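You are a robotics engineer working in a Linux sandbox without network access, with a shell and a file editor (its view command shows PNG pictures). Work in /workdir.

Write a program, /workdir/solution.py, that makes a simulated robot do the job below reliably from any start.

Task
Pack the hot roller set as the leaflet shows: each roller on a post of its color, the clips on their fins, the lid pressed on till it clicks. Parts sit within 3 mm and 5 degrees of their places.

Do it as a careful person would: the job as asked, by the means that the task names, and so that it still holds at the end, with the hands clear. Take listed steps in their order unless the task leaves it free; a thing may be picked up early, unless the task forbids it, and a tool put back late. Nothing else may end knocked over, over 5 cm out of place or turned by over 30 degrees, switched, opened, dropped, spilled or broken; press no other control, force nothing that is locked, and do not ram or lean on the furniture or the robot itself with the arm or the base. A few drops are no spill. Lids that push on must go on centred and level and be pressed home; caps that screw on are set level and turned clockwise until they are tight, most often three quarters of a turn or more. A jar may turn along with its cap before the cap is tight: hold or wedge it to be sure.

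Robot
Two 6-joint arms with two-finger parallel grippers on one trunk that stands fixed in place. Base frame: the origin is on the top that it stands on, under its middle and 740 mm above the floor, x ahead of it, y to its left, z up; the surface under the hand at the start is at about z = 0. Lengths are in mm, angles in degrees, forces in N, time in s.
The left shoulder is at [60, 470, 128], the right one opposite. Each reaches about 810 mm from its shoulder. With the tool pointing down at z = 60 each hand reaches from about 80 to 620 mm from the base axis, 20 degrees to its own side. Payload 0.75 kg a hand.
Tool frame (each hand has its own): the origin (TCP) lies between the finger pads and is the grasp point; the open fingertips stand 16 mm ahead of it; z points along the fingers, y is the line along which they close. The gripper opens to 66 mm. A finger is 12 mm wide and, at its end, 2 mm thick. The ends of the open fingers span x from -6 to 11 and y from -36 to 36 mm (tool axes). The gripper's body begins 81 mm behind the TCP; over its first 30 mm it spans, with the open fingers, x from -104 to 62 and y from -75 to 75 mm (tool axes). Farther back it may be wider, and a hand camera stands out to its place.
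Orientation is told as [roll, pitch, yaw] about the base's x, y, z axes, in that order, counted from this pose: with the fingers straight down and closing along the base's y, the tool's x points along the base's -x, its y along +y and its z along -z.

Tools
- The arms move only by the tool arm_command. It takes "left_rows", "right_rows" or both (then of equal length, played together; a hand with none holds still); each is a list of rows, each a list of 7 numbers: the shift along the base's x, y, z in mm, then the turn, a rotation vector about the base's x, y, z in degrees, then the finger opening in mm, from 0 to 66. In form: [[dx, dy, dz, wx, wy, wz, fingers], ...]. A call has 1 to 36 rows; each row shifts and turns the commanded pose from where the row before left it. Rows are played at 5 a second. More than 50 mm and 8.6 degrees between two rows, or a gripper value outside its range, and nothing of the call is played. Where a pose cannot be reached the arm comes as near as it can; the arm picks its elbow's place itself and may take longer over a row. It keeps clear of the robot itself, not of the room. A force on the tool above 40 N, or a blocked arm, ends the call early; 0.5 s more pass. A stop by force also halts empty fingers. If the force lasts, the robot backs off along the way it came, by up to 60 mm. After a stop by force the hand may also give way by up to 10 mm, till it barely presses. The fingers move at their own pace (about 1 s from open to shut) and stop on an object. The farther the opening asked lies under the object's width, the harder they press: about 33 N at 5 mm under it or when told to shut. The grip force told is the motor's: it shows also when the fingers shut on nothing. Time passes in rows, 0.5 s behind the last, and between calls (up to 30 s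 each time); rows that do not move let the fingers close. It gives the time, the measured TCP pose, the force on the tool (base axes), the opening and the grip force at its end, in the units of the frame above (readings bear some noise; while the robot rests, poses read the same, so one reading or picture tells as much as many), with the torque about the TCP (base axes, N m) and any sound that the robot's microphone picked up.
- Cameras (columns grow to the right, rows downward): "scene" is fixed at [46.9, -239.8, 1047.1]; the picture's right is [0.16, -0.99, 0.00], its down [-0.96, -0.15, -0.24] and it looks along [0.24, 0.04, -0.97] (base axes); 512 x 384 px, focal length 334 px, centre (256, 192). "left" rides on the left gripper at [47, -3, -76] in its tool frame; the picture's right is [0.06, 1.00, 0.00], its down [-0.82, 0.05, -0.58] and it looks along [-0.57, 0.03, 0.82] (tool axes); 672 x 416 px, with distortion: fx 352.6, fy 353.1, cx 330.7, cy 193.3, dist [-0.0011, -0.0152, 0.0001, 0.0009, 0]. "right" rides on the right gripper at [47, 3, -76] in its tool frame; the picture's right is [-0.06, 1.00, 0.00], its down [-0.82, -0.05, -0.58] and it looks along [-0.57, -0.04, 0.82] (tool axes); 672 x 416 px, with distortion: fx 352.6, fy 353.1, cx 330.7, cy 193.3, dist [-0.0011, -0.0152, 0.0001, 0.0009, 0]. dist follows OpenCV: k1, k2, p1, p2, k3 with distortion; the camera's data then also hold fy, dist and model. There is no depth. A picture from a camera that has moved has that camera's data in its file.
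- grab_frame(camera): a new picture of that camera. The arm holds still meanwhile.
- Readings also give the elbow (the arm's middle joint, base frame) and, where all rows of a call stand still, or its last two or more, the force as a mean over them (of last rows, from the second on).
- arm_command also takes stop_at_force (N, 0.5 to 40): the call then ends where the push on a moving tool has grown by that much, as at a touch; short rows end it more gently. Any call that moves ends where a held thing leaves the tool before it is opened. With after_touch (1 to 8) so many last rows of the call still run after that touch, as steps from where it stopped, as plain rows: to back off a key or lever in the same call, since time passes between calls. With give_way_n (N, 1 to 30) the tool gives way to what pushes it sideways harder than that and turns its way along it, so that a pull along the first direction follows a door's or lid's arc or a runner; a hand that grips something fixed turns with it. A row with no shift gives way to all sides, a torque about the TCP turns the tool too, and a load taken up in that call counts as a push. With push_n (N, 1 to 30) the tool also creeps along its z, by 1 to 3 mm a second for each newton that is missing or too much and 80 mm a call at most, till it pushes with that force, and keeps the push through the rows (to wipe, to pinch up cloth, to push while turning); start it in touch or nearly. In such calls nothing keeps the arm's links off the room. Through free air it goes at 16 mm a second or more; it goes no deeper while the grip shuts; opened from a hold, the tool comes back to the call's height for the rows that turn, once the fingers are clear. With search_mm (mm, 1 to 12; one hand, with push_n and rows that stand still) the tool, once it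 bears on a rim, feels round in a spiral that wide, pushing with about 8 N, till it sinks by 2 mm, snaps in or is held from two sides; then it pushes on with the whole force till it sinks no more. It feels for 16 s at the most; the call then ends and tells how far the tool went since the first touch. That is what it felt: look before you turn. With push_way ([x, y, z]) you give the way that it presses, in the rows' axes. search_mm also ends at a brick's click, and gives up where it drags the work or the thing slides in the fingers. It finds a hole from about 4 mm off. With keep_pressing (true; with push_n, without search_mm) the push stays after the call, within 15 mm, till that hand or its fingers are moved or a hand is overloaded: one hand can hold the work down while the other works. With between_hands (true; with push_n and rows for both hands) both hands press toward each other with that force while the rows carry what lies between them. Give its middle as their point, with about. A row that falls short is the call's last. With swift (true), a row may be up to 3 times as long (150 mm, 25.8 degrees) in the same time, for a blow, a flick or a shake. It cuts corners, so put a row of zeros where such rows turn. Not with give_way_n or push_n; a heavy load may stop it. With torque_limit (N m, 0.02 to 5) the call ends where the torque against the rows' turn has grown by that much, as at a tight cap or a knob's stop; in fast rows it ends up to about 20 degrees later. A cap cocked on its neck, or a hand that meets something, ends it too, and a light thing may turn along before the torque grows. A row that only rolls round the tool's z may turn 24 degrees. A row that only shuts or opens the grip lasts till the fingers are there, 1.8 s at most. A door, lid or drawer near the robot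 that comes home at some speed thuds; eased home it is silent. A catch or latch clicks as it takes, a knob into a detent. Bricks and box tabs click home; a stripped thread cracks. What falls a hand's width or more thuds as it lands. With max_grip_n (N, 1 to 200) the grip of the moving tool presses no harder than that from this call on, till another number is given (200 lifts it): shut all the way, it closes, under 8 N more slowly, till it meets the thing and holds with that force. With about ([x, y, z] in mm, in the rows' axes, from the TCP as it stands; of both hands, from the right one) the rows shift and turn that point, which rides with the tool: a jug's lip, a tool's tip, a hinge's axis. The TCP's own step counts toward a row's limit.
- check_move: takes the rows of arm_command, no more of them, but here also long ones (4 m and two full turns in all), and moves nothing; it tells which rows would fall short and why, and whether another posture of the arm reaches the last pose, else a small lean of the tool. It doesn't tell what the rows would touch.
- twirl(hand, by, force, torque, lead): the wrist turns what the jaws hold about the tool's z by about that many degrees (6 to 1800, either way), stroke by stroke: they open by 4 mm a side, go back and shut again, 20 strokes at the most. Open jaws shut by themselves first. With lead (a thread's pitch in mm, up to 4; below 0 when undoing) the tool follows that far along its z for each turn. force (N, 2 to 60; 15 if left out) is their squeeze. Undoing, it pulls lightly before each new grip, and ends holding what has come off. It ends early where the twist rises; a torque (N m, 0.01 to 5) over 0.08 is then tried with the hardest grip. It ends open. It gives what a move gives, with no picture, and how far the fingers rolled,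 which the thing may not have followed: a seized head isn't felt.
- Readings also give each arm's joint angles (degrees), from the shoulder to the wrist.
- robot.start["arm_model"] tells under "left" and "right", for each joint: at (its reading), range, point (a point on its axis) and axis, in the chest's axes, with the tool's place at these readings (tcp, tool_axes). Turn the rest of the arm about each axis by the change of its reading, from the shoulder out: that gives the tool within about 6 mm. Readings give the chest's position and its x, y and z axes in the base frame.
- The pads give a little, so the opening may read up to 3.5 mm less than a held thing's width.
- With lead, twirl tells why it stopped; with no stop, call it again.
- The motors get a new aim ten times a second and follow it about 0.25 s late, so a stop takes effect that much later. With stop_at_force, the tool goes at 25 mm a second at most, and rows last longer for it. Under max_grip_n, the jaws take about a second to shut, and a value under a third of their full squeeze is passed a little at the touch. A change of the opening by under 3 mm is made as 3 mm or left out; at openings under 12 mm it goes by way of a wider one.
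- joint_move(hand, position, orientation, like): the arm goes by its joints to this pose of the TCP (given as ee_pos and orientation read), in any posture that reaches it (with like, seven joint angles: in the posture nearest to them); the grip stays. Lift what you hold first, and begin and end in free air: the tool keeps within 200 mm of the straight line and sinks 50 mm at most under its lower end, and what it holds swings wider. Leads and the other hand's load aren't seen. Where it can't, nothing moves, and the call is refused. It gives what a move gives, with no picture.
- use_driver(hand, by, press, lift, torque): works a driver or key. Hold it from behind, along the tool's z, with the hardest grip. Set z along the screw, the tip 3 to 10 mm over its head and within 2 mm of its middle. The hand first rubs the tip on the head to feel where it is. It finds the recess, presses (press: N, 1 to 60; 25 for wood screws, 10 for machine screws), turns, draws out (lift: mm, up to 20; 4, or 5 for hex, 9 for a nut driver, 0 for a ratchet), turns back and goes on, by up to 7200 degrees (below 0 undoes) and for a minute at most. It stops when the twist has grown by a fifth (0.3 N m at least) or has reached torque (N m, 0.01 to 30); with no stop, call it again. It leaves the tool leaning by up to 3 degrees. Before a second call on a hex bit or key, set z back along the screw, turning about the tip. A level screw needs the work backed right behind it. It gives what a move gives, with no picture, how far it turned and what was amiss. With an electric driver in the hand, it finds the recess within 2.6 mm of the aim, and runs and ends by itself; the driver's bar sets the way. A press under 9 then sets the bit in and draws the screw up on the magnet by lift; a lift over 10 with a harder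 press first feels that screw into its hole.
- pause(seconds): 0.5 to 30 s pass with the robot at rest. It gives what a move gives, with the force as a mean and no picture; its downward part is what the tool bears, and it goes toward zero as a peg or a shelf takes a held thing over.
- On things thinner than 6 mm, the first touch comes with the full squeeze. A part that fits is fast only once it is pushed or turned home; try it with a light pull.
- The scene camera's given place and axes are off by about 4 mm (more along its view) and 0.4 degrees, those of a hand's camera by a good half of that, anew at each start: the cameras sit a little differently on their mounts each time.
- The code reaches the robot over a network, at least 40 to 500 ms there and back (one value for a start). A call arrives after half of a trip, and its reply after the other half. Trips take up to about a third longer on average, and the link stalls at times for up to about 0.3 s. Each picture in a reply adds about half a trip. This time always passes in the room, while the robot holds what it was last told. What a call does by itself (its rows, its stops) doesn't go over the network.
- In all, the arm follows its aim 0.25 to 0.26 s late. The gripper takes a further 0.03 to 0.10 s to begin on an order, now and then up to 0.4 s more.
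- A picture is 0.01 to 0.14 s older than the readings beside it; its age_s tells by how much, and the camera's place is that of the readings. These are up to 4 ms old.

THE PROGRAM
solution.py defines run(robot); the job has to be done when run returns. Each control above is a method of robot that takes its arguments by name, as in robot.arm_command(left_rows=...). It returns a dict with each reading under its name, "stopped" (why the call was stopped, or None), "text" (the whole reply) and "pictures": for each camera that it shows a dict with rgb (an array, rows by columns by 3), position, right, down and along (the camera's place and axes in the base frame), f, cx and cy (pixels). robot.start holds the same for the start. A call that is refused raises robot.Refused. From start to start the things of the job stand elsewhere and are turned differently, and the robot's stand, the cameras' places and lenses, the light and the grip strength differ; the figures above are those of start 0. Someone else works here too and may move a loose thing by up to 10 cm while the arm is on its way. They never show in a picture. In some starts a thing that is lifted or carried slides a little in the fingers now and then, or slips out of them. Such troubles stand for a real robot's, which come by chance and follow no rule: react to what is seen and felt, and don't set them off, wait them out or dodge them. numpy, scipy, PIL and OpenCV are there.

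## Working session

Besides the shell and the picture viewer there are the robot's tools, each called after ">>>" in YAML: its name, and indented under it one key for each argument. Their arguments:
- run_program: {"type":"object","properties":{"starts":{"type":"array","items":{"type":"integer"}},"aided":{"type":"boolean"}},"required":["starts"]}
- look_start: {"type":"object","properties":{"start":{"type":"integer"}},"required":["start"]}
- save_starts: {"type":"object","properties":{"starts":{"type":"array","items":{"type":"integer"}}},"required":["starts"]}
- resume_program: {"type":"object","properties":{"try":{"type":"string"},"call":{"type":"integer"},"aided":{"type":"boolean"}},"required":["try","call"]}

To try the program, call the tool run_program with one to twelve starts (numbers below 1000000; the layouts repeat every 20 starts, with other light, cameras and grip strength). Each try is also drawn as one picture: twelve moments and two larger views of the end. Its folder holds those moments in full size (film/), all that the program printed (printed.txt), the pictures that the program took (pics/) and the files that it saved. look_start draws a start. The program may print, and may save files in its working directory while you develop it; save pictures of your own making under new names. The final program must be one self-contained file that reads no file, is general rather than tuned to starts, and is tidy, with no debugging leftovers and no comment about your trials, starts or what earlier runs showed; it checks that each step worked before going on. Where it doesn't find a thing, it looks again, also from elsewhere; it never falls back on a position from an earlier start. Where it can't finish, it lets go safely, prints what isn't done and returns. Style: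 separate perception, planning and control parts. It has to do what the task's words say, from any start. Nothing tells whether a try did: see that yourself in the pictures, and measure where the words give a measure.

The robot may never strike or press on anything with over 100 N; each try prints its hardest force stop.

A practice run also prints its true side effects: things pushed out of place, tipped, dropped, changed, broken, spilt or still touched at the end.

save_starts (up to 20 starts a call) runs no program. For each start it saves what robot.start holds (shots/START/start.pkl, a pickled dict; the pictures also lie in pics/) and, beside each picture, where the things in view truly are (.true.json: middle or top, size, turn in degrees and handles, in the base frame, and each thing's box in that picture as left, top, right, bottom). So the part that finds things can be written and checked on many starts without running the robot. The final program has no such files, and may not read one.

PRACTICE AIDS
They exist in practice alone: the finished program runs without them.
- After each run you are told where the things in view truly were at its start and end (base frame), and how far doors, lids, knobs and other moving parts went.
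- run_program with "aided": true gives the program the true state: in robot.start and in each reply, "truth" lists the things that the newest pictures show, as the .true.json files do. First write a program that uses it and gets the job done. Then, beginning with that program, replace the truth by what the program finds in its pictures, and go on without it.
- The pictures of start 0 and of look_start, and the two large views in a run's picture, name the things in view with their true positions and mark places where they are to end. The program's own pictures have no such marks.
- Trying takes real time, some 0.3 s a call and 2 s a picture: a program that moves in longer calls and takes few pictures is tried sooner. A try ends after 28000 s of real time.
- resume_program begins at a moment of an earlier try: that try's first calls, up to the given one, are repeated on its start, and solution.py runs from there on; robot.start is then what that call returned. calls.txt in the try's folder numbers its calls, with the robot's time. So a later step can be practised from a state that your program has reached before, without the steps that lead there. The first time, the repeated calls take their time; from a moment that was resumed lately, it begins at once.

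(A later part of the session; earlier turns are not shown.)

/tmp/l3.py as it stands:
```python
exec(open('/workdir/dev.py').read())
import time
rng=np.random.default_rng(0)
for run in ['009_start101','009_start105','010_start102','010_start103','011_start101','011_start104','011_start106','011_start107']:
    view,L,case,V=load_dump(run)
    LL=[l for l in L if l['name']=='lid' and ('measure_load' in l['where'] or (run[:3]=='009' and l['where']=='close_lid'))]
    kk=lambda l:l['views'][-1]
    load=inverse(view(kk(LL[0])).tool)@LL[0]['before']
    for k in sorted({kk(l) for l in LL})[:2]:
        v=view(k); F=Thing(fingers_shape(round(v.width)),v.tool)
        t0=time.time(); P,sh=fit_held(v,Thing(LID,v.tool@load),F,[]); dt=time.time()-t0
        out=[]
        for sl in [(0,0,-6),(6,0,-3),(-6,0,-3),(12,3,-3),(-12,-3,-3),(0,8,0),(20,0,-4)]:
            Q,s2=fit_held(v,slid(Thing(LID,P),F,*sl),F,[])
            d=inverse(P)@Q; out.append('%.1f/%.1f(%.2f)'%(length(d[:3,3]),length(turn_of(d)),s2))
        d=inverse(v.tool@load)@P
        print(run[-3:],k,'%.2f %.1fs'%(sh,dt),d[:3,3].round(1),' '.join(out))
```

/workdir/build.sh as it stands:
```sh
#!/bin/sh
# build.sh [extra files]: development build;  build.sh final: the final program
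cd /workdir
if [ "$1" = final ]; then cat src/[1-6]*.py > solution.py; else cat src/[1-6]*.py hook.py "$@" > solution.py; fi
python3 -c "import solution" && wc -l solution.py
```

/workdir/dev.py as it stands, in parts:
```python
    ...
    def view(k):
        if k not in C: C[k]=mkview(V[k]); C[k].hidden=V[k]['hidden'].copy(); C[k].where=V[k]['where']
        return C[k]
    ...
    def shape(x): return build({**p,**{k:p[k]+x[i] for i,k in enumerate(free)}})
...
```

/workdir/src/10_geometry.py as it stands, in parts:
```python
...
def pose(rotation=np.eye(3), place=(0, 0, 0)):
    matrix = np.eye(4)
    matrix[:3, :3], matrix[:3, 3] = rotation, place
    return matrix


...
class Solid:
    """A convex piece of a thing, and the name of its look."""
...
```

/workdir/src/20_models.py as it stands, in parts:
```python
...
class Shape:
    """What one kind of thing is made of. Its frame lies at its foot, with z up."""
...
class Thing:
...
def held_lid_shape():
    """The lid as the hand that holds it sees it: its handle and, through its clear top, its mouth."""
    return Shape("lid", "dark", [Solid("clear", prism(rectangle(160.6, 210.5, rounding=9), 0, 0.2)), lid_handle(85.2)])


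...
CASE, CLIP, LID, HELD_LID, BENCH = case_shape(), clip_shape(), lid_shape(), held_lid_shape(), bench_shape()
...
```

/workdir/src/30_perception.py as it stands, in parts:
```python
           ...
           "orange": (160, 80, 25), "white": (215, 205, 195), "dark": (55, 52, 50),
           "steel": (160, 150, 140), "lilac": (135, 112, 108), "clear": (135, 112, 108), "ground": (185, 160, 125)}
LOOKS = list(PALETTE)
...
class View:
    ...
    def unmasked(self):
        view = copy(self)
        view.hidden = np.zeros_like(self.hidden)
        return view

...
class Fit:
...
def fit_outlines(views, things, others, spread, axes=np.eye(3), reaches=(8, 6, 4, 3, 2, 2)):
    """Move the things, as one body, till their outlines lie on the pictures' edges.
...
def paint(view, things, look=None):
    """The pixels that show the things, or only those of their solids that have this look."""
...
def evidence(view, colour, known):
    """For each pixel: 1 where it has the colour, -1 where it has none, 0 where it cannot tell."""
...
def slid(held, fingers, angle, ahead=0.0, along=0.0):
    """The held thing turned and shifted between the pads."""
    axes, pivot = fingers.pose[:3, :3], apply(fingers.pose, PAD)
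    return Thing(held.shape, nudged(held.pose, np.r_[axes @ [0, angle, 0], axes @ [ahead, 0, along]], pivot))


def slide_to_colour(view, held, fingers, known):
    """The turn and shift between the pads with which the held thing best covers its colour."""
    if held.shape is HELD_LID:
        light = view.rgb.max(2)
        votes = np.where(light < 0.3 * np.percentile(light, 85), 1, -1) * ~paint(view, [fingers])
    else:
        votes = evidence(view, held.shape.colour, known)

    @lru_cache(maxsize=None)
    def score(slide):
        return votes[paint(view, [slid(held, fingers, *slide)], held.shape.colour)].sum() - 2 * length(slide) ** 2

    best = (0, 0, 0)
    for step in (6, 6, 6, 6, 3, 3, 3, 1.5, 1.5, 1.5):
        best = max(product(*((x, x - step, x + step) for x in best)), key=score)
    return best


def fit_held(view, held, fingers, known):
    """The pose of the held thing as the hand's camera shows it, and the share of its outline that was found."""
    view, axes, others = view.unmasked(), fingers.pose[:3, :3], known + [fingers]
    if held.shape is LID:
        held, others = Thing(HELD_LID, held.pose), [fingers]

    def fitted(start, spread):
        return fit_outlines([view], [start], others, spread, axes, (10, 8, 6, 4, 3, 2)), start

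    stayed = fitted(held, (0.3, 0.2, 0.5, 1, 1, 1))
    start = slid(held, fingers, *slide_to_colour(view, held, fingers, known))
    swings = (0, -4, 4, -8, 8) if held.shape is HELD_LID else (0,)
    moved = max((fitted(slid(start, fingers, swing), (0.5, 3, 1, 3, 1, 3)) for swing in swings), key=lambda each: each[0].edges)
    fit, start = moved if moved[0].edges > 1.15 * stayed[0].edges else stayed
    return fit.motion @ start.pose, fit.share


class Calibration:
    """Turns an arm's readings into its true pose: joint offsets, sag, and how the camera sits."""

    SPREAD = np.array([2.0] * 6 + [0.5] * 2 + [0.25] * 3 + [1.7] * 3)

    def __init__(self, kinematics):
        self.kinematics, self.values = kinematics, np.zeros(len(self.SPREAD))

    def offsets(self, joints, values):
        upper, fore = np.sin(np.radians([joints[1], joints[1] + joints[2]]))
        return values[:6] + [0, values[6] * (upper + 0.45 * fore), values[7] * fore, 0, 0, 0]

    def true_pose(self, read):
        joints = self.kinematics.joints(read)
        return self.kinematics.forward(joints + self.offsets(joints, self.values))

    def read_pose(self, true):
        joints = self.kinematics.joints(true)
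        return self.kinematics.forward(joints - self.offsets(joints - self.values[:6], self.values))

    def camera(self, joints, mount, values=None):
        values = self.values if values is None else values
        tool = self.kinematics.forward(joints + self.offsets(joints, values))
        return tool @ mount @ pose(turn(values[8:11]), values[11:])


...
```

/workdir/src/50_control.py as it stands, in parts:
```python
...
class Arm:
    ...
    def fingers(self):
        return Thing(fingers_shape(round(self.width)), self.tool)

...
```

View /tmp/a.png

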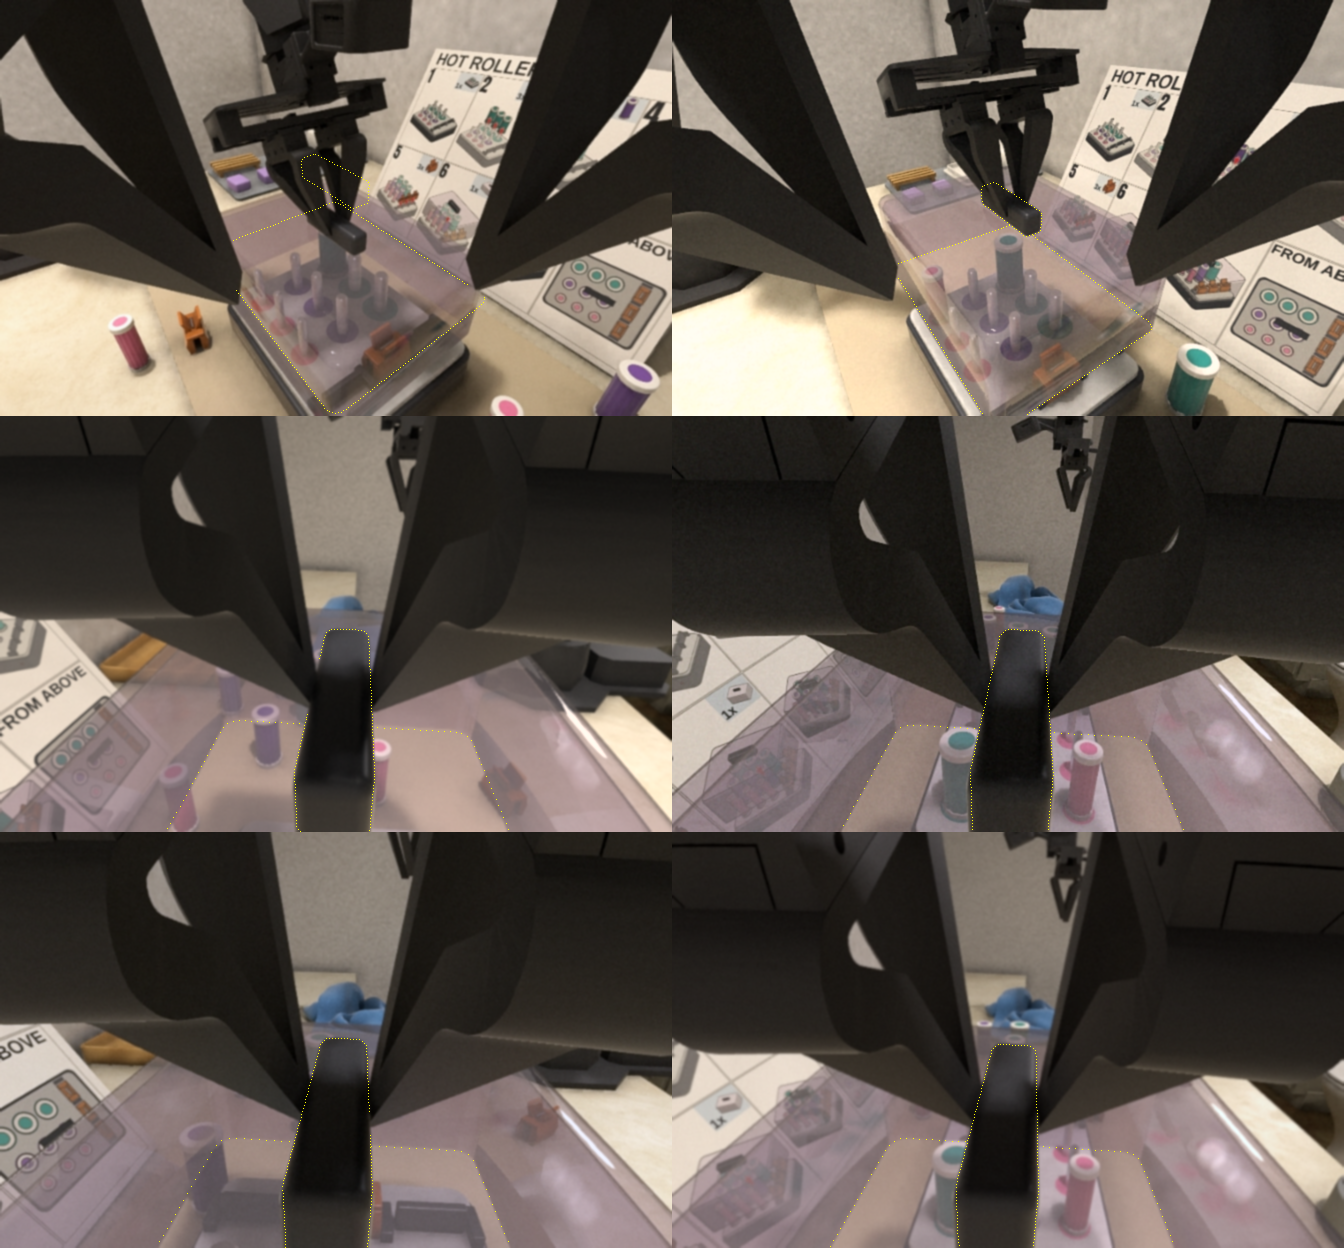

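```bash
cd /workdir && python3 - <<'EOF'
def sub(path, old, new, count=1):
    s=open(path).read()
    assert old in s, (path, old)
    open(path,'w').write(s.replace(old,new,count))
sub('src/30_perception.py','''    if held.shape is HELD_LID:
        light = view.rgb.max(2)
        votes = np.where(light < 0.3 * np.percentile(light, 85), 1, -1) * ~paint(view, [fingers])
    else:
        votes = evidence(view, held.shape.colour, known)
''','''    votes = evidence(view, held.shape.colour, known)
''')
sub('src/30_perception.py','''        held, others = Thing(HELD_LID, held.pose), [fingers]

''','''        held, others = Thing(HELD_LID, held.pose), [fingers]
        slides = product(range(-20, 21, 4), (-6, 0, 6), (-3, 0, 3, 6))
    else:
        slides = [slide_to_colour(view, held, fingers, known)]

''')
sub('src/30_perception.py','''    start = slid(held, fingers, *slide_to_colour(view, held, fingers, known))
    swings = (0, -4, 4, -8, 8) if held.shape is HELD_LID else (0,)
    moved = max((fitted(slid(start, fingers, swing), (0.5, 3, 1, 3, 1, 3)) for swing in swings), key=lambda each: each[0].edges)
''','''    moved = max((fitted(slid(held, fingers, *slide), (0.5, 3, 1, 3, 1, 3)) for slide in slides),
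                key=lambda each: each[0].edges)
''')
sub('src/30_perception.py','''"clear": (135, 112, 108), "ground"''','''"clear": (160, 135, 115), "ground"''')
sub('src/20_models.py','Shape("lid", "dark", [Solid("clear"','Shape("lid", "clear", [Solid("clear"')
EOF
sed -i "s/'009_start101','009_start105',/'010_start101','010_start104',/; s/(0,0,-6),(6,0,-3),(-6,0,-3),(12,3,-3),(-12,-3,-3),(0,8,0),(20,0,-4)/(0,0,-5),(2,0,-1),(-6,2,-2),(10,3,-3),(-14,-3,-3),(0,8,0),(19,0,-4)/" /tmp/l3.py; python3 /tmp/l3.py
```

```text
101 199 0.82 4.1s [0.7 1.6 2.1] 0.8/0.1(0.82) 0.2/0.1(0.83) 0.2/0.1(0.83) 0.2/0.1(0.82) 0.2/0.1(0.82) 0.2/0.2(0.83) 0.4/0.1(0.82)
101 202 0.85 3.0s [0.1 1.2 1.9] 0.8/0.2(0.84) 0.4/0.1(0.83) 0.3/0.1(0.84) 0.4/0.1(0.84) 0.2/0.1(0.83) 0.2/0.1(0.83) 0.4/0.1(0.86)
104 202 0.85 2.9s [ 1.2 -0.7  0.9] 1.4/0.3(0.88) 1.6/1.9(0.83) 1.0/0.6(0.89) 0.6/0.8(0.89) 0.9/0.7(0.88) 1.1/0.6(0.88) 0.4/1.0(0.89)
104 205 0.77 3.2s [ 1.4 -0.4  1.3] 1.7/0.3(0.75) 1.3/2.0(0.78) 1.5/0.6(0.83) 0.9/0.9(0.81) 1.4/0.6(0.81) 1.5/0.6(0.83) 0.7/1.0(0.81)
102 144 0.91 2.8s [ 0.8 -0.5  1.3] 0.5/0.2(0.90) 3.5/1.8(0.88) 0.8/0.4(0.91) 1.1/0.6(0.91) 1.1/0.6(0.92) 0.1/0.0(0.91) 1.9/1.0(0.92)
102 147 0.85 2.8s [0.8 0.2 1.6] 0.5/0.2(0.82) 3.5/1.8(0.82) 0.0/0.0(0.84) 0.3/0.1(0.84) 0.1/0.0(0.85) 0.8/0.4(0.84) 1.4/0.7(0.84)
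103 156 0.84 2.2s [ 0.7 -1.3 -3.3] 1.0/0.1(0.85) 0.1/0.0(0.85) 0.1/0.0(0.85) 0.0/0.0(0.85) 0.0/0.0(0.84) 0.9/0.2(0.80) 0.2/0.0(0.85)
103 159 0.91 1.9s [ 0.9 -1.8 -3.6] 1.0/0.1(0.86) 0.1/0.0(0.91) 0.1/0.0(0.92) 0.2/0.0(0.91) 0.0/0.0(0.91) 0.1/0.0(0.92) 0.3/0.0(0.90)
101 127 0.84 2.0s [0.1 1.3 0.8] 2.0/0.4(0.84) 1.6/0.6(0.89) 0.1/0.2(0.93) 0.3/0.2(0.93) 0.3/0.2(0.93) 1.6/0.6(0.89) 1.6/0.6(0.89)
101 131 0.87 2.1s [0.2 1.5 0.8] 1.5/0.3(0.91) 0.8/0.5(0.91) 0.8/0.5(0.91) 0.5/0.0(0.90) 0.3/0.1(0.93) 0.8/0.5(0.91) 1.2/0.5(0.91)
104 145 0.89 2.0s [ 0.9 -0.6  0.7] 0.9/0.1(0.89) 2.8/1.9(0.88) 0.6/0.4(0.92) 0.4/0.3(0.91) 0.6/0.6(0.92) 0.5/0.4(0.92) 0.8/0.6(0.91)
104 149 0.81 2.0s [ 1.  -0.3  0.8] 1.0/0.1(0.82) 2.7/1.8(0.80) 0.4/0.4(0.85) 0.3/0.4(0.86) 0.4/0.3(0.86) 7.0/0.1(0.82) 0.3/0.3(0.85)
106 167 0.85 1.8s [-0.8  1.1  1.2] 1.2/0.3(0.90) 0.7/0.6(0.91) 0.4/0.4(0.90) 1.2/0.1(0.92) 0.4/0.3(0.93) 0.5/0.6(0.91) 0.7/0.6(0.91)
106 171 0.79 1.7s [-0.5  1.1  1.2] 0.8/0.3(0.89) 0.2/0.5(0.89) 1.6/0.3(0.88) 0.3/0.5(0.89) 1.3/0.2(0.90) 0.2/0.5(0.89) 1.2/0.2(0.92)
107 147 0.87 1.7s [-0.2  1.5  1.6] 1.5/0.2(0.87) 0.6/0.3(0.92) 0.6/0.3(0.93) 0.2/0.2(0.93) 0.7/0.3(0.92) 0.7/0.3(0.94) 0.5/0.2(0.92)
107 151 0.89 1.6s [-0.2  1.5  1.5] 1.2/0.2(0.89) 0.5/0.1(0.92) 0.2/0.1(0.94) 0.4/0.1(0.93) 0.2/0.0(0.92) 0.3/0.2(0.90) 0.1/0.0(0.93)
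```

```bash
cd /workdir && python3 - <<'EOF'
s=open('src/30_perception.py').read()
a=s.index('def fit_held'); b=s.index('class Calibration')
s=s[:a]+'''def fit_held(view, held, fingers, known):
    """The pose of the held thing as the hand's camera shows it, and the share of its outline that was found."""
    view, axes = view.unmasked(), fingers.pose[:3, :3]

    def fitted(start, others, spread=(0.5, 3, 1, 3, 1, 3)):
        fit = fit_outlines([view], [start], others + [fingers], spread, axes, (10, 8, 6, 4, 3, 2))
        return Thing(start.shape, fit.motion @ start.pose), fit

    if held.shape is LID:
        slides = product(range(-20, 21, 4), (-6, 0, 6), (-3, 0, 3, 6))
        tries = (fitted(slid(Thing(HELD_LID, held.pose), fingers, *slide), []) for slide in slides)
        thing, fit = fitted(max(tries, key=lambda each: each[1].edges)[0], [])
    else:
        stayed = fitted(held, known, (0.3, 0.2, 0.5, 1, 1, 1))
        moved = fitted(slid(held, fingers, *slide_to_colour(view, held, fingers, known)), known)
        thing, fit = moved if moved[1].edges > 1.15 * stayed[1].edges else stayed
    return thing.pose, fit.share


'''+s[b:]
open('src/30_perception.py','w').write(s)
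EOF
python3 /tmp/l3.py; ./build.sh
```

```text
101 199 0.82 1.7s [0.9 1.7 2.3] 0.1/0.0(0.81) 0.1/0.0(0.81) 0.1/0.0(0.81) 0.1/0.0(0.81) 0.1/0.0(0.80) 0.0/0.0(0.81) 0.1/0.0(0.81)
101 202 0.86 1.6s [-0.   1.5  2.1] 0.1/0.0(0.86) 0.0/0.0(0.85) 0.0/0.0(0.86) 0.0/0.0(0.84) 0.1/0.0(0.86) 0.0/0.0(0.85) 0.0/0.0(0.85)
104 202 0.88 1.9s [ 1.2 -1.1  0.8] 0.0/0.0(0.89) 0.0/0.0(0.89) 0.0/0.0(0.88) 0.0/0.0(0.88) 0.0/0.0(0.88) 0.0/0.0(0.89) 0.0/0.0(0.89)
104 205 0.80 2.2s [ 1.3 -0.5  1. ] 0.1/0.1(0.80) 0.0/0.0(0.80) 0.1/0.0(0.80) 0.2/0.1(0.81) 0.1/0.1(0.81) 0.0/0.0(0.79) 0.0/0.0(0.80)
102 144 0.92 2.0s [0.7 0.7 1.7] 0.1/0.0(0.92) 0.0/0.0(0.91) 0.2/0.1(0.92) 0.2/0.1(0.91) 0.1/0.1(0.91) 0.0/0.0(0.92) 0.2/0.1(0.91)
102 147 0.82 2.1s [0.8 1.  1.9] 0.0/0.0(0.82) 0.0/0.0(0.82) 0.0/0.0(0.81) 0.0/0.0(0.81) 0.0/0.0(0.82) 0.1/0.0(0.82) 0.0/0.0(0.82)
103 156 0.85 1.8s [ 0.6 -1.1 -3.2] 0.0/0.0(0.85) 0.0/0.0(0.84) 0.0/0.0(0.84) 0.0/0.0(0.85) 0.0/0.0(0.85) 0.0/0.0(0.85) 0.0/0.0(0.85)
103 159 0.89 2.0s [ 0.8 -1.5 -3.5] 0.0/0.0(0.87) 0.0/0.0(0.88) 0.0/0.0(0.86) 0.0/0.0(0.88) 0.0/0.0(0.89) 0.0/0.0(0.87) 0.0/0.0(0.89)
101 127 0.88 1.9s [-0.2  2.9  1.4] 0.0/0.0(0.88) 0.0/0.0(0.88) 0.1/0.0(0.87) 0.0/0.0(0.88) 0.1/0.0(0.88) 0.0/0.0(0.89) 0.0/0.0(0.88)
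101 131 0.91 1.8s [-0.1  2.5  1.1] 0.0/0.0(0.91) 0.0/0.0(0.91) 0.0/0.0(0.91) 0.0/0.0(0.91) 0.0/0.0(0.91) 0.0/0.0(0.91) 0.1/0.0(0.91)
104 145 0.90 2.0s [0.9 0.3 0.9] 0.0/0.0(0.90) 0.0/0.0(0.89) 0.0/0.0(0.90) 0.0/0.0(0.90) 0.0/0.0(0.90) 0.0/0.0(0.90) 0.0/0.0(0.90)
104 149 0.85 1.9s [0.9 0.1 0.9] 0.1/0.0(0.85) 0.0/0.0(0.86) 0.0/0.0(0.85) 0.0/0.0(0.85) 0.0/0.0(0.85) 0.1/0.0(0.86) 0.1/0.0(0.85)
106 167 0.91 1.7s [-1.1  1.6  1.4] 0.1/0.0(0.91) 0.0/0.0(0.91) 0.0/0.0(0.91) 0.1/0.0(0.91) 0.0/0.0(0.91) 0.0/0.0(0.91) 0.0/0.0(0.91)
106 171 0.89 1.7s [-0.3  1.3  1.2] 0.0/0.0(0.89) 0.0/0.0(0.89) 0.0/0.0(0.89) 0.0/0.0(0.89) 0.0/0.0(0.89) 0.0/0.0(0.89) 0.1/0.0(0.89)
107 147 0.89 1.8s [-0.3  2.3  1.9] 0.0/0.0(0.86) 0.0/0.0(0.91) 0.1/0.0(0.86) 0.1/0.0(0.86) 0.0/0.0(0.86) 0.1/0.0(0.86) 0.0/0.0(0.87)
107 151 0.89 1.6s [-0.3  2.1  1.8] 0.0/0.0(0.90) 0.0/0.0(0.90) 0.0/0.0(0.90) 0.0/0.0(0.90) 0.0/0.0(0.89) 0.0/0.0(0.89) 0.0/0.0(0.90)
1768 solution.py
```

>>> run_program:
  starts: [120,121,122,123,124,125,126,127,128,129,130,131]

```text
start 120: the simulator could not run this start; take another

start 121: the program ran to its end; ended at 788 s after 397 calls; force stops 0; side effects: none; picture: runs/012_start121/film.png
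truly, at the start (base frame, mm): large hot roller middle [460.0, -163.0, 41.0], turned -84.0 degrees; large hot roller middle [372.0, -293.0, 41.0], turned 81.0 degrees; large hot roller middle [315.0, -281.0, 41.0], turned -102.0 degrees; medium hot roller middle [425.0, -324.0, 42.0], turned -142.0 degrees; medium hot roller middle [287.0, -331.0, 42.0], turned 176.0 degrees; medium hot roller middle [492.0, -230.0, 41.0], turned -109.0 degrees; small hot roller middle [411.0, -374.0, 42.0], turned 155.0 degrees; small hot roller middle [218.0, -324.0, 42.0], turned 91.0 degrees; small hot roller middle [383.0, -183.0, 41.0], turned -58.0 degrees; roller clip middle [226.0, 83.0, 28.0], turned -7.0 degrees; roller clip middle [200.0, -184.0, 28.0], turned 113.0 degrees; roller clip middle [495.0, -300.0, 28.0], turned -155.0 degrees; roller case lid middle [375.0, 229.0, 59.0], turned 18.0 degrees; hot roller case middle [358.0, -30.0, 52.0], turned -90.0 degrees; roller board middle [358.0, -30.0, 5.0], turned -90.0 degrees; hot roller leaflet middle [643.0, -20.0, 133.0], turned -91.0 degrees
truly, at the end (base frame, mm): large hot roller middle [402.0, 40.0, 83.0], turned -50.0 degrees; large hot roller middle [401.0, -44.0, 83.0], turned 110.0 degrees; large hot roller middle [402.0, -2.0, 83.0], turned -82.0 degrees; medium hot roller middle [351.0, -44.0, 83.0], turned -55.0 degrees; medium hot roller middle [351.0, -2.0, 83.0], turned -153.0 degrees; medium hot roller middle [351.0, 40.0, 83.0], turned -78.0 degrees; small hot roller middle [308.0, 40.0, 83.0], turned -141.0 degrees; small hot roller middle [307.0, -44.0, 83.0], turned 140.0 degrees; small hot roller middle [307.0, -2.0, 83.0], turned -56.0 degrees; roller clip middle [226.0, 83.0, 28.0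], turned -7.0 degrees; roller clip middle [356.0, -99.0, 70.0], turned 90.0 degrees; roller clip middle [309.0, -99.0, 70.0], turned 90.0 degrees; roller case lid middle [375.0, 229.0, 59.0], turned 18.0 degrees; blue guest towel middle [348.0, -552.0, 22.0], its own corners [[424.0, -650.0, 3.0], [329.0, -587.0, 3.0], [217.0, -589.0, 35.0], [401.0, -404.0, 13.0]], 30% lying open; lavender guest soap middle [417.0, 430.0, 19.0], turned -86.0 degrees; bamboo drain grid middle [450.0, 528.0, 19.0], turned -2.0 degrees
teal roller 1 caught 48.2
clip 2: the clip is no longer where it was
clip 2: the clip is no longer where it was
clip 2: the clip is no longer where it was
clip 2: the clip is no longer where it was
clip 2: the clip is no longer where it was
clip 2: the clip is no longer where it was
clip 2: the clip is no longer where it was
clip 2: the clip is no longer where it was
clip 2: the clip is no longer where it was
clip 2: the clip is no longer where it was
clip 2: the clip is no longer where it was
clip 2: the clip is no longer where it was
clip 3: the clip is no longer where it was
Not in place: clip 2, lid
calls 397 t 788.0 cpu 88

start 122: the program ran to its end; ended at 990 s after 465 calls; force stops 0; side effects: none; picture: runs/012_start122/film.png
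truly, at the start (base frame, mm): large hot roller middle [374.0, -213.0, 41.0], turned 2.0 degrees; large hot roller middle [422.0, -157.0, 41.0], turned -12.0 degrees; large hot roller middle [318.0, -259.0, 42.0], turned 155.0 degrees; medium hot roller middle [449.0, -272.0, 42.0], turned -166.0 degrees; medium hot roller middle [408.0, -100.0, 41.0], turned -20.0 degrees; medium hot roller middle [476.0, -159.0, 41.0], turned -42.0 degrees; small hot roller middle [374.0, -273.0, 42.0], turned 57.0 degrees; small hot roller middle [502.0, -240.0, 41.0], turned -18.0 degrees; small hot roller middle [313.0, -208.0, 41.0], turned 20.0 degrees; roller clip middle [295.0, -105.0, 28.0], turned -126.0 degrees; roller clip middle [135.0, -123.0, 19.0], turned 174.0 degrees; roller clip middle [253.0, -223.0, 28.0], turned -84.0 degrees; roller case lid middle [338.0, 348.0, 59.0], turned -94.0 degrees; hot roller case middle [358.0, 70.0, 52.0], turned -90.0 degrees; roller board middle [358.0, 70.0, 5.0], turned -90.0 degrees; blue guest towel middle [348.0, -452.0, 22.0], its own corners [[424.0, -550.0, 3.0], [329.0, -487.0, 3.0], [217.0, -489.0, 34.0], [401.0, -304.0, 13.0]], 30% lying open
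truly, at the end (base frame, mm): large hot roller middle [402.0, 140.0, 83.0], turned 113.0 degrees; large hot roller middle [402.0, 57.0, 83.0], turned 6.0 degrees; large hot roller middle [402.0, 98.0, 83.0], turned 178.0 degrees; medium hot roller middle [352.0, 141.0, 83.0], turned -93.0 degrees; medium hot roller middle [352.0, 98.0, 83.0], turned -1.0 degrees; medium hot roller middle [352.0, 57.0, 83.0], turned -16.0 degrees; small hot roller middle [308.0, 56.0, 83.0], turned 101.0 degrees; small hot roller middle [308.0, 141.0, 83.0], turned 35.0 degrees; small hot roller middle [308.0, 98.0, 83.0], turned 39.0 degrees; roller clip middle [295.0, -105.0, 28.0], turned -126.0 degrees; roller clip middle [359.0, 2.0, 70.0], turned 89.0 degrees; roller clip middle [407.0, 2.0, 70.0], turned -90.0 degrees; roller case lid middle [338.0, 348.0, 59.0], turned -94.0 degrees; blue guest towel middle [348.0, -452.0, 22.0], its own corners [[424.0, -550.0, 3.0], [329.0, -487.0, 3.0], [216.0, -489.0, 34.0], [401.0, -304.0, 13.0]], 30% lying open; lavender guest soap middle [417.0, 530.0, 19.0], turned -86.0 degrees; lavender guest soap middle [483.0, 530.0, 19.0], turned -93.0 degrees
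teal roller 2: the teal roller cannot be put in as it sits in the hand
teal roller 2: the teal roller is no longer where it was
teal roller 2: the teal roller is no longer where it was
clip 1 caught 4.5
clip 3: the clip is no longer where it was
clip 3: the clip is no longer where it was
clip 3: the clip is no longer where it was
clip 3: the clip is no longer where it was
clip 3: the clip is no longer where it was
clip 3: the clip is no longer where it was
clip 3: the clip is no longer where it was
clip 3: the clip is no longer where it was
clip 3: the clip is no longer where it was
clip 3: the clip is no longer where it was
clip 3: the clip is no longer where it was
clip 3: the clip is no longer where it was
Not in place: clip 3, lid
calls 465 t 989.9 cpu 226

start 123: the program ran to its end; ended at 643 s after 377 calls; force stops 0; side effects: none; picture: runs/012_start123/film.png
truly, at the start (base frame, mm): large hot roller middle [322.0, -327.0, 41.0], turned -137.0 degrees; large hot roller middle [396.0, -368.0, 42.0], turned 16.0 degrees; large hot roller middle [411.0, -309.0, 41.0], turned 58.0 degrees; medium hot roller middle [444.0, -237.0, 41.0], turned 0.0 degrees; medium hot roller middle [453.0, -364.0, 42.0], turned 117.0 degrees; medium hot roller middle [513.0, -321.0, 41.0], turned 126.0 degrees; small hot roller middle [497.0, -152.0, 41.0], turned 174.0 degrees; small hot roller middle [309.0, -234.0, 41.0], turned -20.0 degrees; small hot roller middle [331.0, -195.0, 41.0], turned -90.0 degrees; roller clip middle [208.0, -201.0, 28.0], turned 17.0 degrees; roller clip middle [254.0, -223.0, 28.0], turned -7.0 degrees; roller clip middle [384.0, -243.0, 28.0], turned -134.0 degrees; roller case lid middle [363.0, 268.0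, 59.0], turned 23.0 degrees; hot roller case middle [358.0, -30.0, 52.0], turned -90.0 degrees; roller board middle [358.0, -30.0, 5.0], turned -90.0 degrees; hot roller leaflet middle [645.0, -31.0, 133.0], turned -89.0 degrees
truly, at the end (base frame, mm): large hot roller middle [401.0, -44.0, 83.0], turned 87.0 degrees; medium hot roller middle [352.0, -44.0, 83.0], turned 170.0 degrees; small hot roller middle [308.0, -44.0, 83.0], turned -171.0 degrees; roller clip middle [405.0, -99.0, 70.0], turned -90.0 degrees; roller clip middle [358.0, -99.0, 70.0], turned -90.0 degrees; roller clip middle [308.0, -99.0, 70.0], turned -89.0 degrees; roller case lid middle [358.0, -30.0, 94.0], turned -90.0 degrees; blue guest towel middle [349.0, -552.0, 22.0], its own corners [[425.0, -649.0, 3.0], [329.0, -586.0, 3.0], [217.0, -589.0, 34.0], [402.0, -404.0, 13.0]], 30% lying open; lavender guest soap middle [417.0, 430.0, 19.0], turned -86.0 degrees; bamboo drain grid middle [450.0, 528.0, 19.0], turned -2.0 degrees; lavender guest soap middle [483.0, 430.0, 19.0], turned -93.0 degrees; soap board middle [563.0, 480.0, 4.0], turned -90.0 degrees; china soap dish middle [575.0, 480.0, 18.0], turned -90.0 degrees; bamboo towel tray middle [628.0, -530.0, 14.0], turned -90.0 degrees; china soap dish cover middle [688.0, 480.0, 47.0], turned -90.0 degrees
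clip 3: the clip is no longer where it was
clip 3: the clip is no longer where it was
clip 3: the clip is no longer where it was
clip 3: the clip is no longer where it was
doubt ['purple roller 2']
The set is packed and shut.
calls 377 t 642.4 cpu 98

start 124: the program ran to its end; ended at 764 s after 406 calls; force stops 0; side effects: none; picture: runs/012_start124/film.png
truly, at the start (base frame, mm): large hot roller middle [510.0, -246.0, 41.0], turned 13.0 degrees; large hot roller middle [392.0, -212.0, 41.0], turned 164.0 degrees; large hot roller middle [304.0, -163.0, 41.0], turned -40.0 degrees; medium hot roller middle [338.0, -278.0, 42.0], turned -15.0 degrees; medium hot roller middle [488.0, -190.0, 41.0], turned -67.0 degrees; medium hot roller middle [284.0, -277.0, 42.0], turned 45.0 degrees; small hot roller middle [419.0, -161.0, 41.0], turned -21.0 degrees; small hot roller middle [460.0, -101.0, 41.0], turned -86.0 degrees; small hot roller middle [343.0, -82.0, 41.0], turned -159.0 degrees; roller clip middle [71.0, -95.0, 19.0], turned 169.0 degrees; roller clip middle [281.0, -89.0, 28.0], turned 19.0 degrees; roller clip middle [305.0, -232.0, 28.0], turned -86.0 degrees; roller case lid middle [325.0, 310.0, 59.0], turned -90.0 degrees; hot roller case middle [358.0, 70.0, 52.0], turned -90.0 degrees; roller board middle [358.0, 70.0, 5.0], turned -90.0 degrees; blue guest towel middle [348.0, -452.0, 22.0], its own corners [[424.0, -550.0, 3.0], [329.0, -487.0, 3.0], [217.0, -489.0, 34.0], [402.0, -304.0, 13.0]], 30% lying open
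truly, at the end (base frame, mm): large hot roller middle [402.0, 99.0, 83.0], turned 7.0 degrees; large hot roller middle [402.0, 56.0, 83.0], turned -177.0 degrees; large hot roller middle [402.0, 141.0, 83.0], turned 24.0 degrees; medium hot roller middle [352.0, 57.0, 83.0], turned 18.0 degrees; medium hot roller middle [352.0, 98.0, 83.0], turned -49.0 degrees; medium hot roller middle [352.0, 141.0, 83.0], turned 148.0 degrees; small hot roller middle [308.0, 57.0, 83.0], turned 5.0 degrees; small hot roller middle [308.0, 98.0, 83.0], turned -65.0 degrees; small hot roller middle [308.0, 141.0, 83.0], turned -150.0 degrees; roller clip middle [357.0, 1.0, 70.0], turned 90.0 degrees; roller clip middle [407.0, 2.0, 70.0], turned -90.0 degrees; roller clip middle [311.0, 2.0, 70.0], turned -90.0 degrees; roller case lid middle [358.0, 71.0, 94.0], turned -90.0 degrees; blue guest towel middle [348.0, -452.0, 22.0], its own corners [[424.0, -550.0, 3.0], [329.0, -487.0, 3.0], [216.0, -489.0, 34.0], [401.0, -304.0, 13.0]], 31% lying open; lavender guest soap middle [417.0, 530.0, 19.0], turned -86.0 degrees; lavender guest soap middle [483.0, 530.0, 19.0], turned -93.0 degrees
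clip 3: the clip is no longer where it was
clip 3: the clip is no longer where it was
doubt ['pink roller 1', 'pink roller 2', 'clip 3']
The set is packed and shut.
calls 406 t 764.1 cpu 92

start 125: the program ran to its end; ended at 739 s after 397 calls; force stops 0; side effects: none; picture: runs/012_start125/film.png
truly, at the start (base frame, mm): large hot roller middle [464.0, -113.0, 41.0], turned -42.0 degrees; large hot roller middle [373.0, -252.0, 42.0], turned -91.0 degrees; large hot roller middle [393.0, -164.0, 42.0], turned -94.0 degrees; medium hot roller middle [496.0, -252.0, 42.0], turned 64.0 degrees; medium hot roller middle [424.0, -243.0, 42.0], turned 179.0 degrees; medium hot roller middle [405.0, -331.0, 42.0], turned 86.0 degrees; small hot roller middle [361.0, -325.0, 42.0], turned 44.0 degrees; small hot roller middle [470.0, -198.0, 42.0], turned 168.0 degrees; small hot roller middle [314.0, -206.0, 42.0], turned 139.0 degrees; roller clip middle [112.0, -164.0, 19.0], turned 66.0 degrees; roller clip middle [231.0, -195.0, 29.0], turned 37.0 degrees; roller clip middle [290.0, -319.0, 29.0], turned -107.0 degrees; roller case lid middle [352.0, 303.0, 59.0], turned -128.0 degrees; hot roller case middle [358.0, 20.0, 53.0], turned -90.0 degrees; roller board middle [358.0, 20.0, 5.0], turned -90.0 degrees; blue guest towel middle [349.0, -502.0, 22.0], its own corners [[425.0, -599.0, 3.0], [329.0, -536.0, 3.0], [217.0, -539.0, 35.0], [402.0, -355.0, 13.0]], 30% lying open
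truly, at the end (base frame, mm): large hot roller middle [402.0, 90.0, 83.0], turned -21.0 degrees; large hot roller middle [402.0, 49.0, 83.0], turned -81.0 degrees; large hot roller middle [402.0, 6.0, 83.0], turned -82.0 degrees; medium hot roller middle [352.0, 90.0, 83.0], turned 106.0 degrees; medium hot roller middle [352.0, 48.0, 83.0], turned -140.0 degrees; medium hot roller middle [352.0, 6.0, 83.0], turned 139.0 degrees; small hot roller middle [308.0, 6.0, 83.0], turned 57.0 degrees; small hot roller middle [308.0, 90.0, 83.0], turned -162.0 degrees; small hot roller middle [309.0, 48.0, 83.0], turned 173.0 degrees; roller clip middle [310.0, -49.0, 70.0], turned -90.0 degrees; roller clip middle [405.0, -48.0, 74.0], turned -90.0 degrees; roller clip middle [358.0, -49.0, 70.0], turned -90.0 degrees; roller case lid middle [358.0, 21.0, 94.0], turned 90.0 degrees; blue guest towel middle [349.0, -502.0, 22.0], its own corners [[425.0, -599.0, 3.0], [329.0, -536.0, 3.0], [217.0, -539.0, 34.0], [402.0, -354.0, 13.0]], 30% lying open; bamboo towel tray middle [628.0, -480.0, 14.0], turned -90.0 degrees
teal roller 1 caught 4.1
teal roller 1 caught 45.7
teal roller 1 caught 46.0
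clip 2 caught 23.1
clip 2 caught 3.6
clip 2 caught 10.1
doubt ['purple roller 1', 'pink roller 1', 'pink roller 2', 'clip 2']
The set is packed and shut.
calls 397 t 739.3 cpu 72

start 126: the program ran to its end; ended at 653 s after 377 calls; force stops 0; side effects: none; picture: runs/012_start126/film.png
truly, at the start (base frame, mm): large hot roller middle [348.0, -173.0, 41.0], turned -169.0 degrees; large hot roller middle [396.0, -332.0, 42.0], turned -110.0 degrees; large hot roller middle [315.0, -284.0, 42.0], turned -48.0 degrees; medium hot roller middle [456.0, -146.0, 41.0], turned -104.0 degrees; medium hot roller middle [392.0, -230.0, 42.0], turned -57.0 degrees; medium hot roller middle [303.0, -366.0, 42.0], turned -70.0 degrees; small hot roller middle [257.0, -359.0, 42.0], turned 89.0 degrees; small hot roller middle [482.0, -307.0, 42.0], turned 23.0 degrees; small hot roller middle [310.0, -227.0, 42.0], turned -22.0 degrees; roller clip middle [231.0, -210.0, 29.0], turned -90.0 degrees; roller clip middle [168.0, -263.0, 19.0], turned -55.0 degrees; roller clip middle [219.0, -371.0, 29.0], turned -176.0 degrees; roller case lid middle [356.0, 253.0, 59.0], turned -5.0 degrees; lavender guest soap middle [417.0, 430.0, 19.0], turned -86.0 degrees; bamboo drain grid middle [450.0, 528.0, 19.0], turned -2.0 degrees; lavender guest soap middle [483.0, 430.0, 19.0], turned -93.0 degrees
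truly, at the end (base frame, mm): large hot roller middle [402.0, 40.0, 83.0], turned -156.0 degrees; large hot roller middle [402.0, -44.0, 83.0], turned -74.0 degrees; large hot roller middle [402.0, -2.0, 83.0], turned -28.0 degrees; medium hot roller middle [352.0, -44.0, 83.0], turned 0.0 degrees; medium hot roller middle [352.0, 40.0, 83.0], turned -21.0 degrees; medium hot roller middle [352.0, -2.0, 83.0], turned -10.0 degrees; small hot roller middle [308.0, -2.0, 83.0], turned 105.0 degrees; small hot roller middle [308.0, -44.0, 83.0], turned 64.0 degrees; small hot roller middle [308.0, 40.0, 83.0], turned -23.0 degrees; roller clip middle [405.0, -99.0, 70.0], turned -90.0 degrees; roller clip middle [357.0, -99.0, 70.0], turned -90.0 degrees; roller clip middle [311.0, -99.0, 70.0], turned 90.0 degrees; roller case lid middle [358.0, -30.0, 94.0], turned -90.0 degrees; blue guest towel middle [348.0, -552.0, 22.0], its own corners [[424.0, -650.0, 3.0], [329.0, -587.0, 3.0], [216.0, -589.0, 34.0], [401.0, -404.0, 13.0]], 31% lying open; lavender guest soap middle [417.0, 430.0, 19.0], turned -86.0 degrees; soap board middle [563.0, 480.0, 4.0], turned -90.0 degrees
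teal roller 1 caught 4.9
teal roller 1 caught 3.7
teal roller 1 caught 15.2
The set is packed and shut.
calls 377 t 653.1 cpu 75

start 127: the program ran to its end; ended at 784 s after 477 calls; force stops 0; side effects: none; picture: runs/012_start127/film.png
truly, at the start (base frame, mm): large hot roller middle [412.0, -198.0, 41.0], turned -42.0 degrees; large hot roller middle [366.0, -360.0, 42.0], turned 26.0 degrees; large hot roller middle [372.0, -292.0, 41.0], turned 43.0 degrees; medium hot roller middle [467.0, -282.0, 41.0], turned 106.0 degrees; medium hot roller middle [430.0, -355.0, 42.0], turned 138.0 degrees; medium hot roller middle [223.0, -369.0, 42.0], turned -175.0 degrees; small hot roller middle [488.0, -154.0, 41.0], turned 137.0 degrees; small hot roller middle [258.0, -326.0, 41.0], turned -47.0 degrees; small hot roller middle [314.0, -301.0, 41.0], turned 97.0 degrees; roller clip middle [256.0, -181.0, 28.0], turned -171.0 degrees; roller clip middle [215.0, -235.0, 28.0], turned -28.0 degrees; roller clip middle [347.0, -203.0, 28.0], turned -54.0 degrees; roller case lid middle [368.0, 234.0, 59.0], turned 50.0 degrees; hot roller case middle [358.0, -30.0, 52.0], turned -90.0 degrees; roller board middle [358.0, -30.0, 5.0], turned -90.0 degrees; hot roller leaflet middle [647.0, -25.0, 133.0], turned -91.0 degrees
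truly, at the end (base frame, mm): large hot roller middle [402.0, 40.0, 83.0], turned -23.0 degrees; large hot roller middle [402.0, -2.0, 83.0], turned 71.0 degrees; large hot roller middle [402.0, -44.0, 83.0], turned 87.0 degrees; medium hot roller middle [352.0, -2.0, 83.0], turned 138.0 degrees; medium hot roller middle [353.0, 40.0, 83.0], turned 179.0 degrees; medium hot roller middle [352.0, -44.0, 83.0], turned -109.0 degrees; small hot roller middle [308.0, -44.0, 83.0], turned 153.0 degrees; small hot roller middle [308.0, -2.0, 83.0], turned -41.0 degrees; small hot roller middle [308.0, 40.0, 83.0], turned 114.0 degrees; roller clip middle [309.0, -100.0, 70.0], turned 90.0 degrees; roller clip middle [405.0, -99.0, 70.0], turned -91.0 degrees; roller clip middle [357.0, -99.0, 70.0], turned -90.0 degrees; roller case lid middle [358.0, -30.0, 94.0], turned -90.0 degrees; blue guest towel middle [348.0, -552.0, 22.0], its own corners [[424.0, -650.0, 3.0], [329.0, -587.0, 3.0], [216.0, -589.0, 34.0], [401.0, -404.0, 13.0]], 31% lying open; lavender guest soap middle [417.0, 430.0, 19.0], turned -86.0 degrees; lavender guest soap middle [483.0, 430.0, 19.0], turned -93.0 degrees
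purple roller 3: the purple roller is no longer where it was
doubt ['purple roller 3']
doubt ['purple roller 3']
doubt ['purple roller 3']
purple roller 3: the purple roller does not sit right
clip 3 caught 5.1
clip 3 caught 5.4
clip 3 caught 5.3
clip 3 caught 4.8
clip 3 caught 14.5
clip 3 caught 5.2
clip 3: the clip does not go home
The set is packed and shut.
calls 477 t 784.0 cpu 87

start 128: the program ran to its end; ended at 826 s after 454 calls; force stops 0; side effects: none; picture: runs/012_start128/film.png
truly, at the start (base frame, mm): large hot roller middle [493.0, 8.0, 41.0], turned -1.0 degrees; large hot roller middle [368.0, -213.0, 42.0], turned -98.0 degrees; large hot roller middle [367.0, -67.0, 41.0], turned -27.0 degrees; medium hot roller middle [463.0, -109.0, 41.0], turned -90.0 degrees; medium hot roller middle [363.0, -123.0, 41.0], turned 138.0 degrees; medium hot roller middle [308.0, -119.0, 41.0], turned -19.0 degrees; small hot roller middle [479.0, -167.0, 42.0], turned 109.0 degrees; small hot roller middle [487.0, -113.0, 42.0], turned -133.0 degrees; small hot roller middle [433.0, -206.0, 42.0], turned -29.0 degrees; roller clip middle [111.0, -36.0, 19.0], turned 114.0 degrees; roller clip middle [236.0, -36.0, 28.0], turned 45.0 degrees; roller clip middle [252.0, -211.0, 29.0], turned -74.0 degrees; roller case lid middle [323.0, 415.0, 59.0], turned -78.0 degrees; hot roller case middle [358.0, 120.0, 52.0], turned -90.0 degrees; roller board middle [358.0, 120.0, 5.0], turned -90.0 degrees; blue guest towel middle [348.0, -402.0, 22.0], its own corners [[424.0, -500.0, 3.0], [329.0, -437.0, 3.0], [217.0, -439.0, 35.0], [402.0, -255.0, 12.0]], 30% lying open
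truly, at the end (base frame, mm): large hot roller middle [403.0, 149.0, 83.0], turned 101.0 degrees; large hot roller middle [402.0, 107.0, 83.0], turned -81.0 degrees; large hot roller middle [403.0, 190.0, 83.0], turned -13.0 degrees; medium hot roller middle [352.0, 107.0, 83.0], turned -22.0 degrees; medium hot roller middle [352.0, 149.0, 83.0], turned 159.0 degrees; medium hot roller middle [352.0, 191.0, 83.0], turned 10.0 degrees; small hot roller middle [308.0, 148.0, 83.0], turned 136.0 degrees; small hot roller middle [308.0, 107.0, 83.0], turned -93.0 degrees; small hot roller middle [309.0, 190.0, 83.0], turned 33.0 degrees; roller clip middle [406.0, 52.0, 70.0], turned -90.0 degrees; roller clip middle [357.0, 52.0, 70.0], turned 90.0 degrees; roller clip middle [309.0, 51.0, 70.0], turned 90.0 degrees; roller case lid middle [358.0, 120.0, 94.0], turned -90.0 degrees; blue guest towel middle [348.0, -402.0, 22.0], its own corners [[424.0, -500.0, 3.0], [329.0, -437.0, 3.0], [216.0, -439.0, 34.0], [402.0, -254.0, 12.0]], 30% lying open; lavender guest soap middle [417.0, 580.0, 19.0], turned -86.0 degrees; lavender guest soap middle [483.0, 580.0, 19.0], turned -93.0 degrees
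clip 2: the clip is no longer where it was
clip 2: the clip is no longer where it was
clip 2 caught 17.4
doubt ['pink roller 1']
The set is packed and shut.
calls 454 t 826.3 cpu 128

start 129: the simulator could not run this start; take another

start 130: the simulator could not run this start; take another

start 131: the program ran to its end; ended at 885 s after 492 calls; force stops 0; side effects: none; picture: runs/012_start131/film.png
truly, at the start (base frame, mm): large hot roller middle [488.0, -107.0, 41.0], turned 97.0 degrees; large hot roller middle [413.0, -244.0, 42.0], turned 49.0 degrees; large hot roller middle [300.0, -157.0, 41.0], turned -53.0 degrees; medium hot roller middle [448.0, -186.0, 42.0], turned -61.0 degrees; medium hot roller middle [371.0, -67.0, 41.0], turned 173.0 degrees; medium hot roller middle [229.0, -269.0, 42.0], turned 163.0 degrees; small hot roller middle [321.0, -265.0, 42.0], turned 121.0 degrees; small hot roller middle [315.0, -72.0, 41.0], turned -169.0 degrees; small hot roller middle [466.0, -238.0, 42.0], turned -74.0 degrees; roller clip middle [199.0, -158.0, 28.0], turned -155.0 degrees; roller clip middle [238.0, -121.0, 28.0], turned -75.0 degrees; roller clip middle [253.0, -223.0, 29.0], turned -84.0 degrees; roller case lid middle [375.0, 358.0, 59.0], turned 99.0 degrees; hot roller case middle [358.0, 70.0, 52.0], turned -90.0 degrees; roller board middle [358.0, 70.0, 5.0], turned -90.0 degrees; hot roller leaflet middle [644.0, 102.0, 133.0], turned -89.0 degrees
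truly, at the end (base frame, mm): large hot roller middle [402.0, 99.0, 83.0], turned 53.0 degrees; large hot roller middle [402.0, 57.0, 83.0], turned 73.0 degrees; large hot roller middle [402.0, 141.0, 83.0], turned -17.0 degrees; medium hot roller middle [352.0, 98.0, 83.0], turned -45.0 degrees; medium hot roller middle [353.0, 141.0, 83.0], turned -171.0 degrees; medium hot roller middle [352.0, 57.0, 83.0], turned 179.0 degrees; small hot roller middle [308.0, 56.0, 83.0], turned 153.0 degrees; small hot roller middle [309.0, 141.0, 83.0], turned -151.0 degrees; small hot roller middle [308.0, 98.0, 83.0], turned -44.0 degrees; roller clip middle [406.0, 2.0, 70.0], turned 90.0 degrees; roller clip middle [358.0, 2.0, 70.0], turned -90.0 degrees; roller clip middle [311.0, 1.0, 70.0], turned -90.0 degrees; roller case lid middle [358.0, 71.0, 94.0], turned 90.0 degrees; blue guest towel middle [348.0, -452.0, 22.0], its own corners [[425.0, -549.0, 3.0], [329.0, -486.0, 3.0], [216.0, -489.0, 34.0], [402.0, -303.0, 13.0]], 31% lying open; lavender guest soap middle [417.0, 530.0, 19.0], turned -86.0 degrees; lavender guest soap middle [483.0, 530.0, 19.0], turned -93.0 degrees
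teal roller 1: the teal roller is no longer where it was
teal roller 1: the teal roller is no longer where it was
teal roller 2: the teal roller cannot be put in as it sits in the hand
purple roller 2: the purple roller is no longer where it was
clip 1: the clip is no longer where it was
clip 3 caught 4.8
clip 3 caught 4.8
clip 3 caught 16.0
clip 3 caught 4.6
clip 3 caught 4.7
clip 3 caught 4.8
clip 3: the clip does not go home
doubt ['purple roller 1']
The set is packed and shut.
calls 492 t 884.5 cpu 114
```

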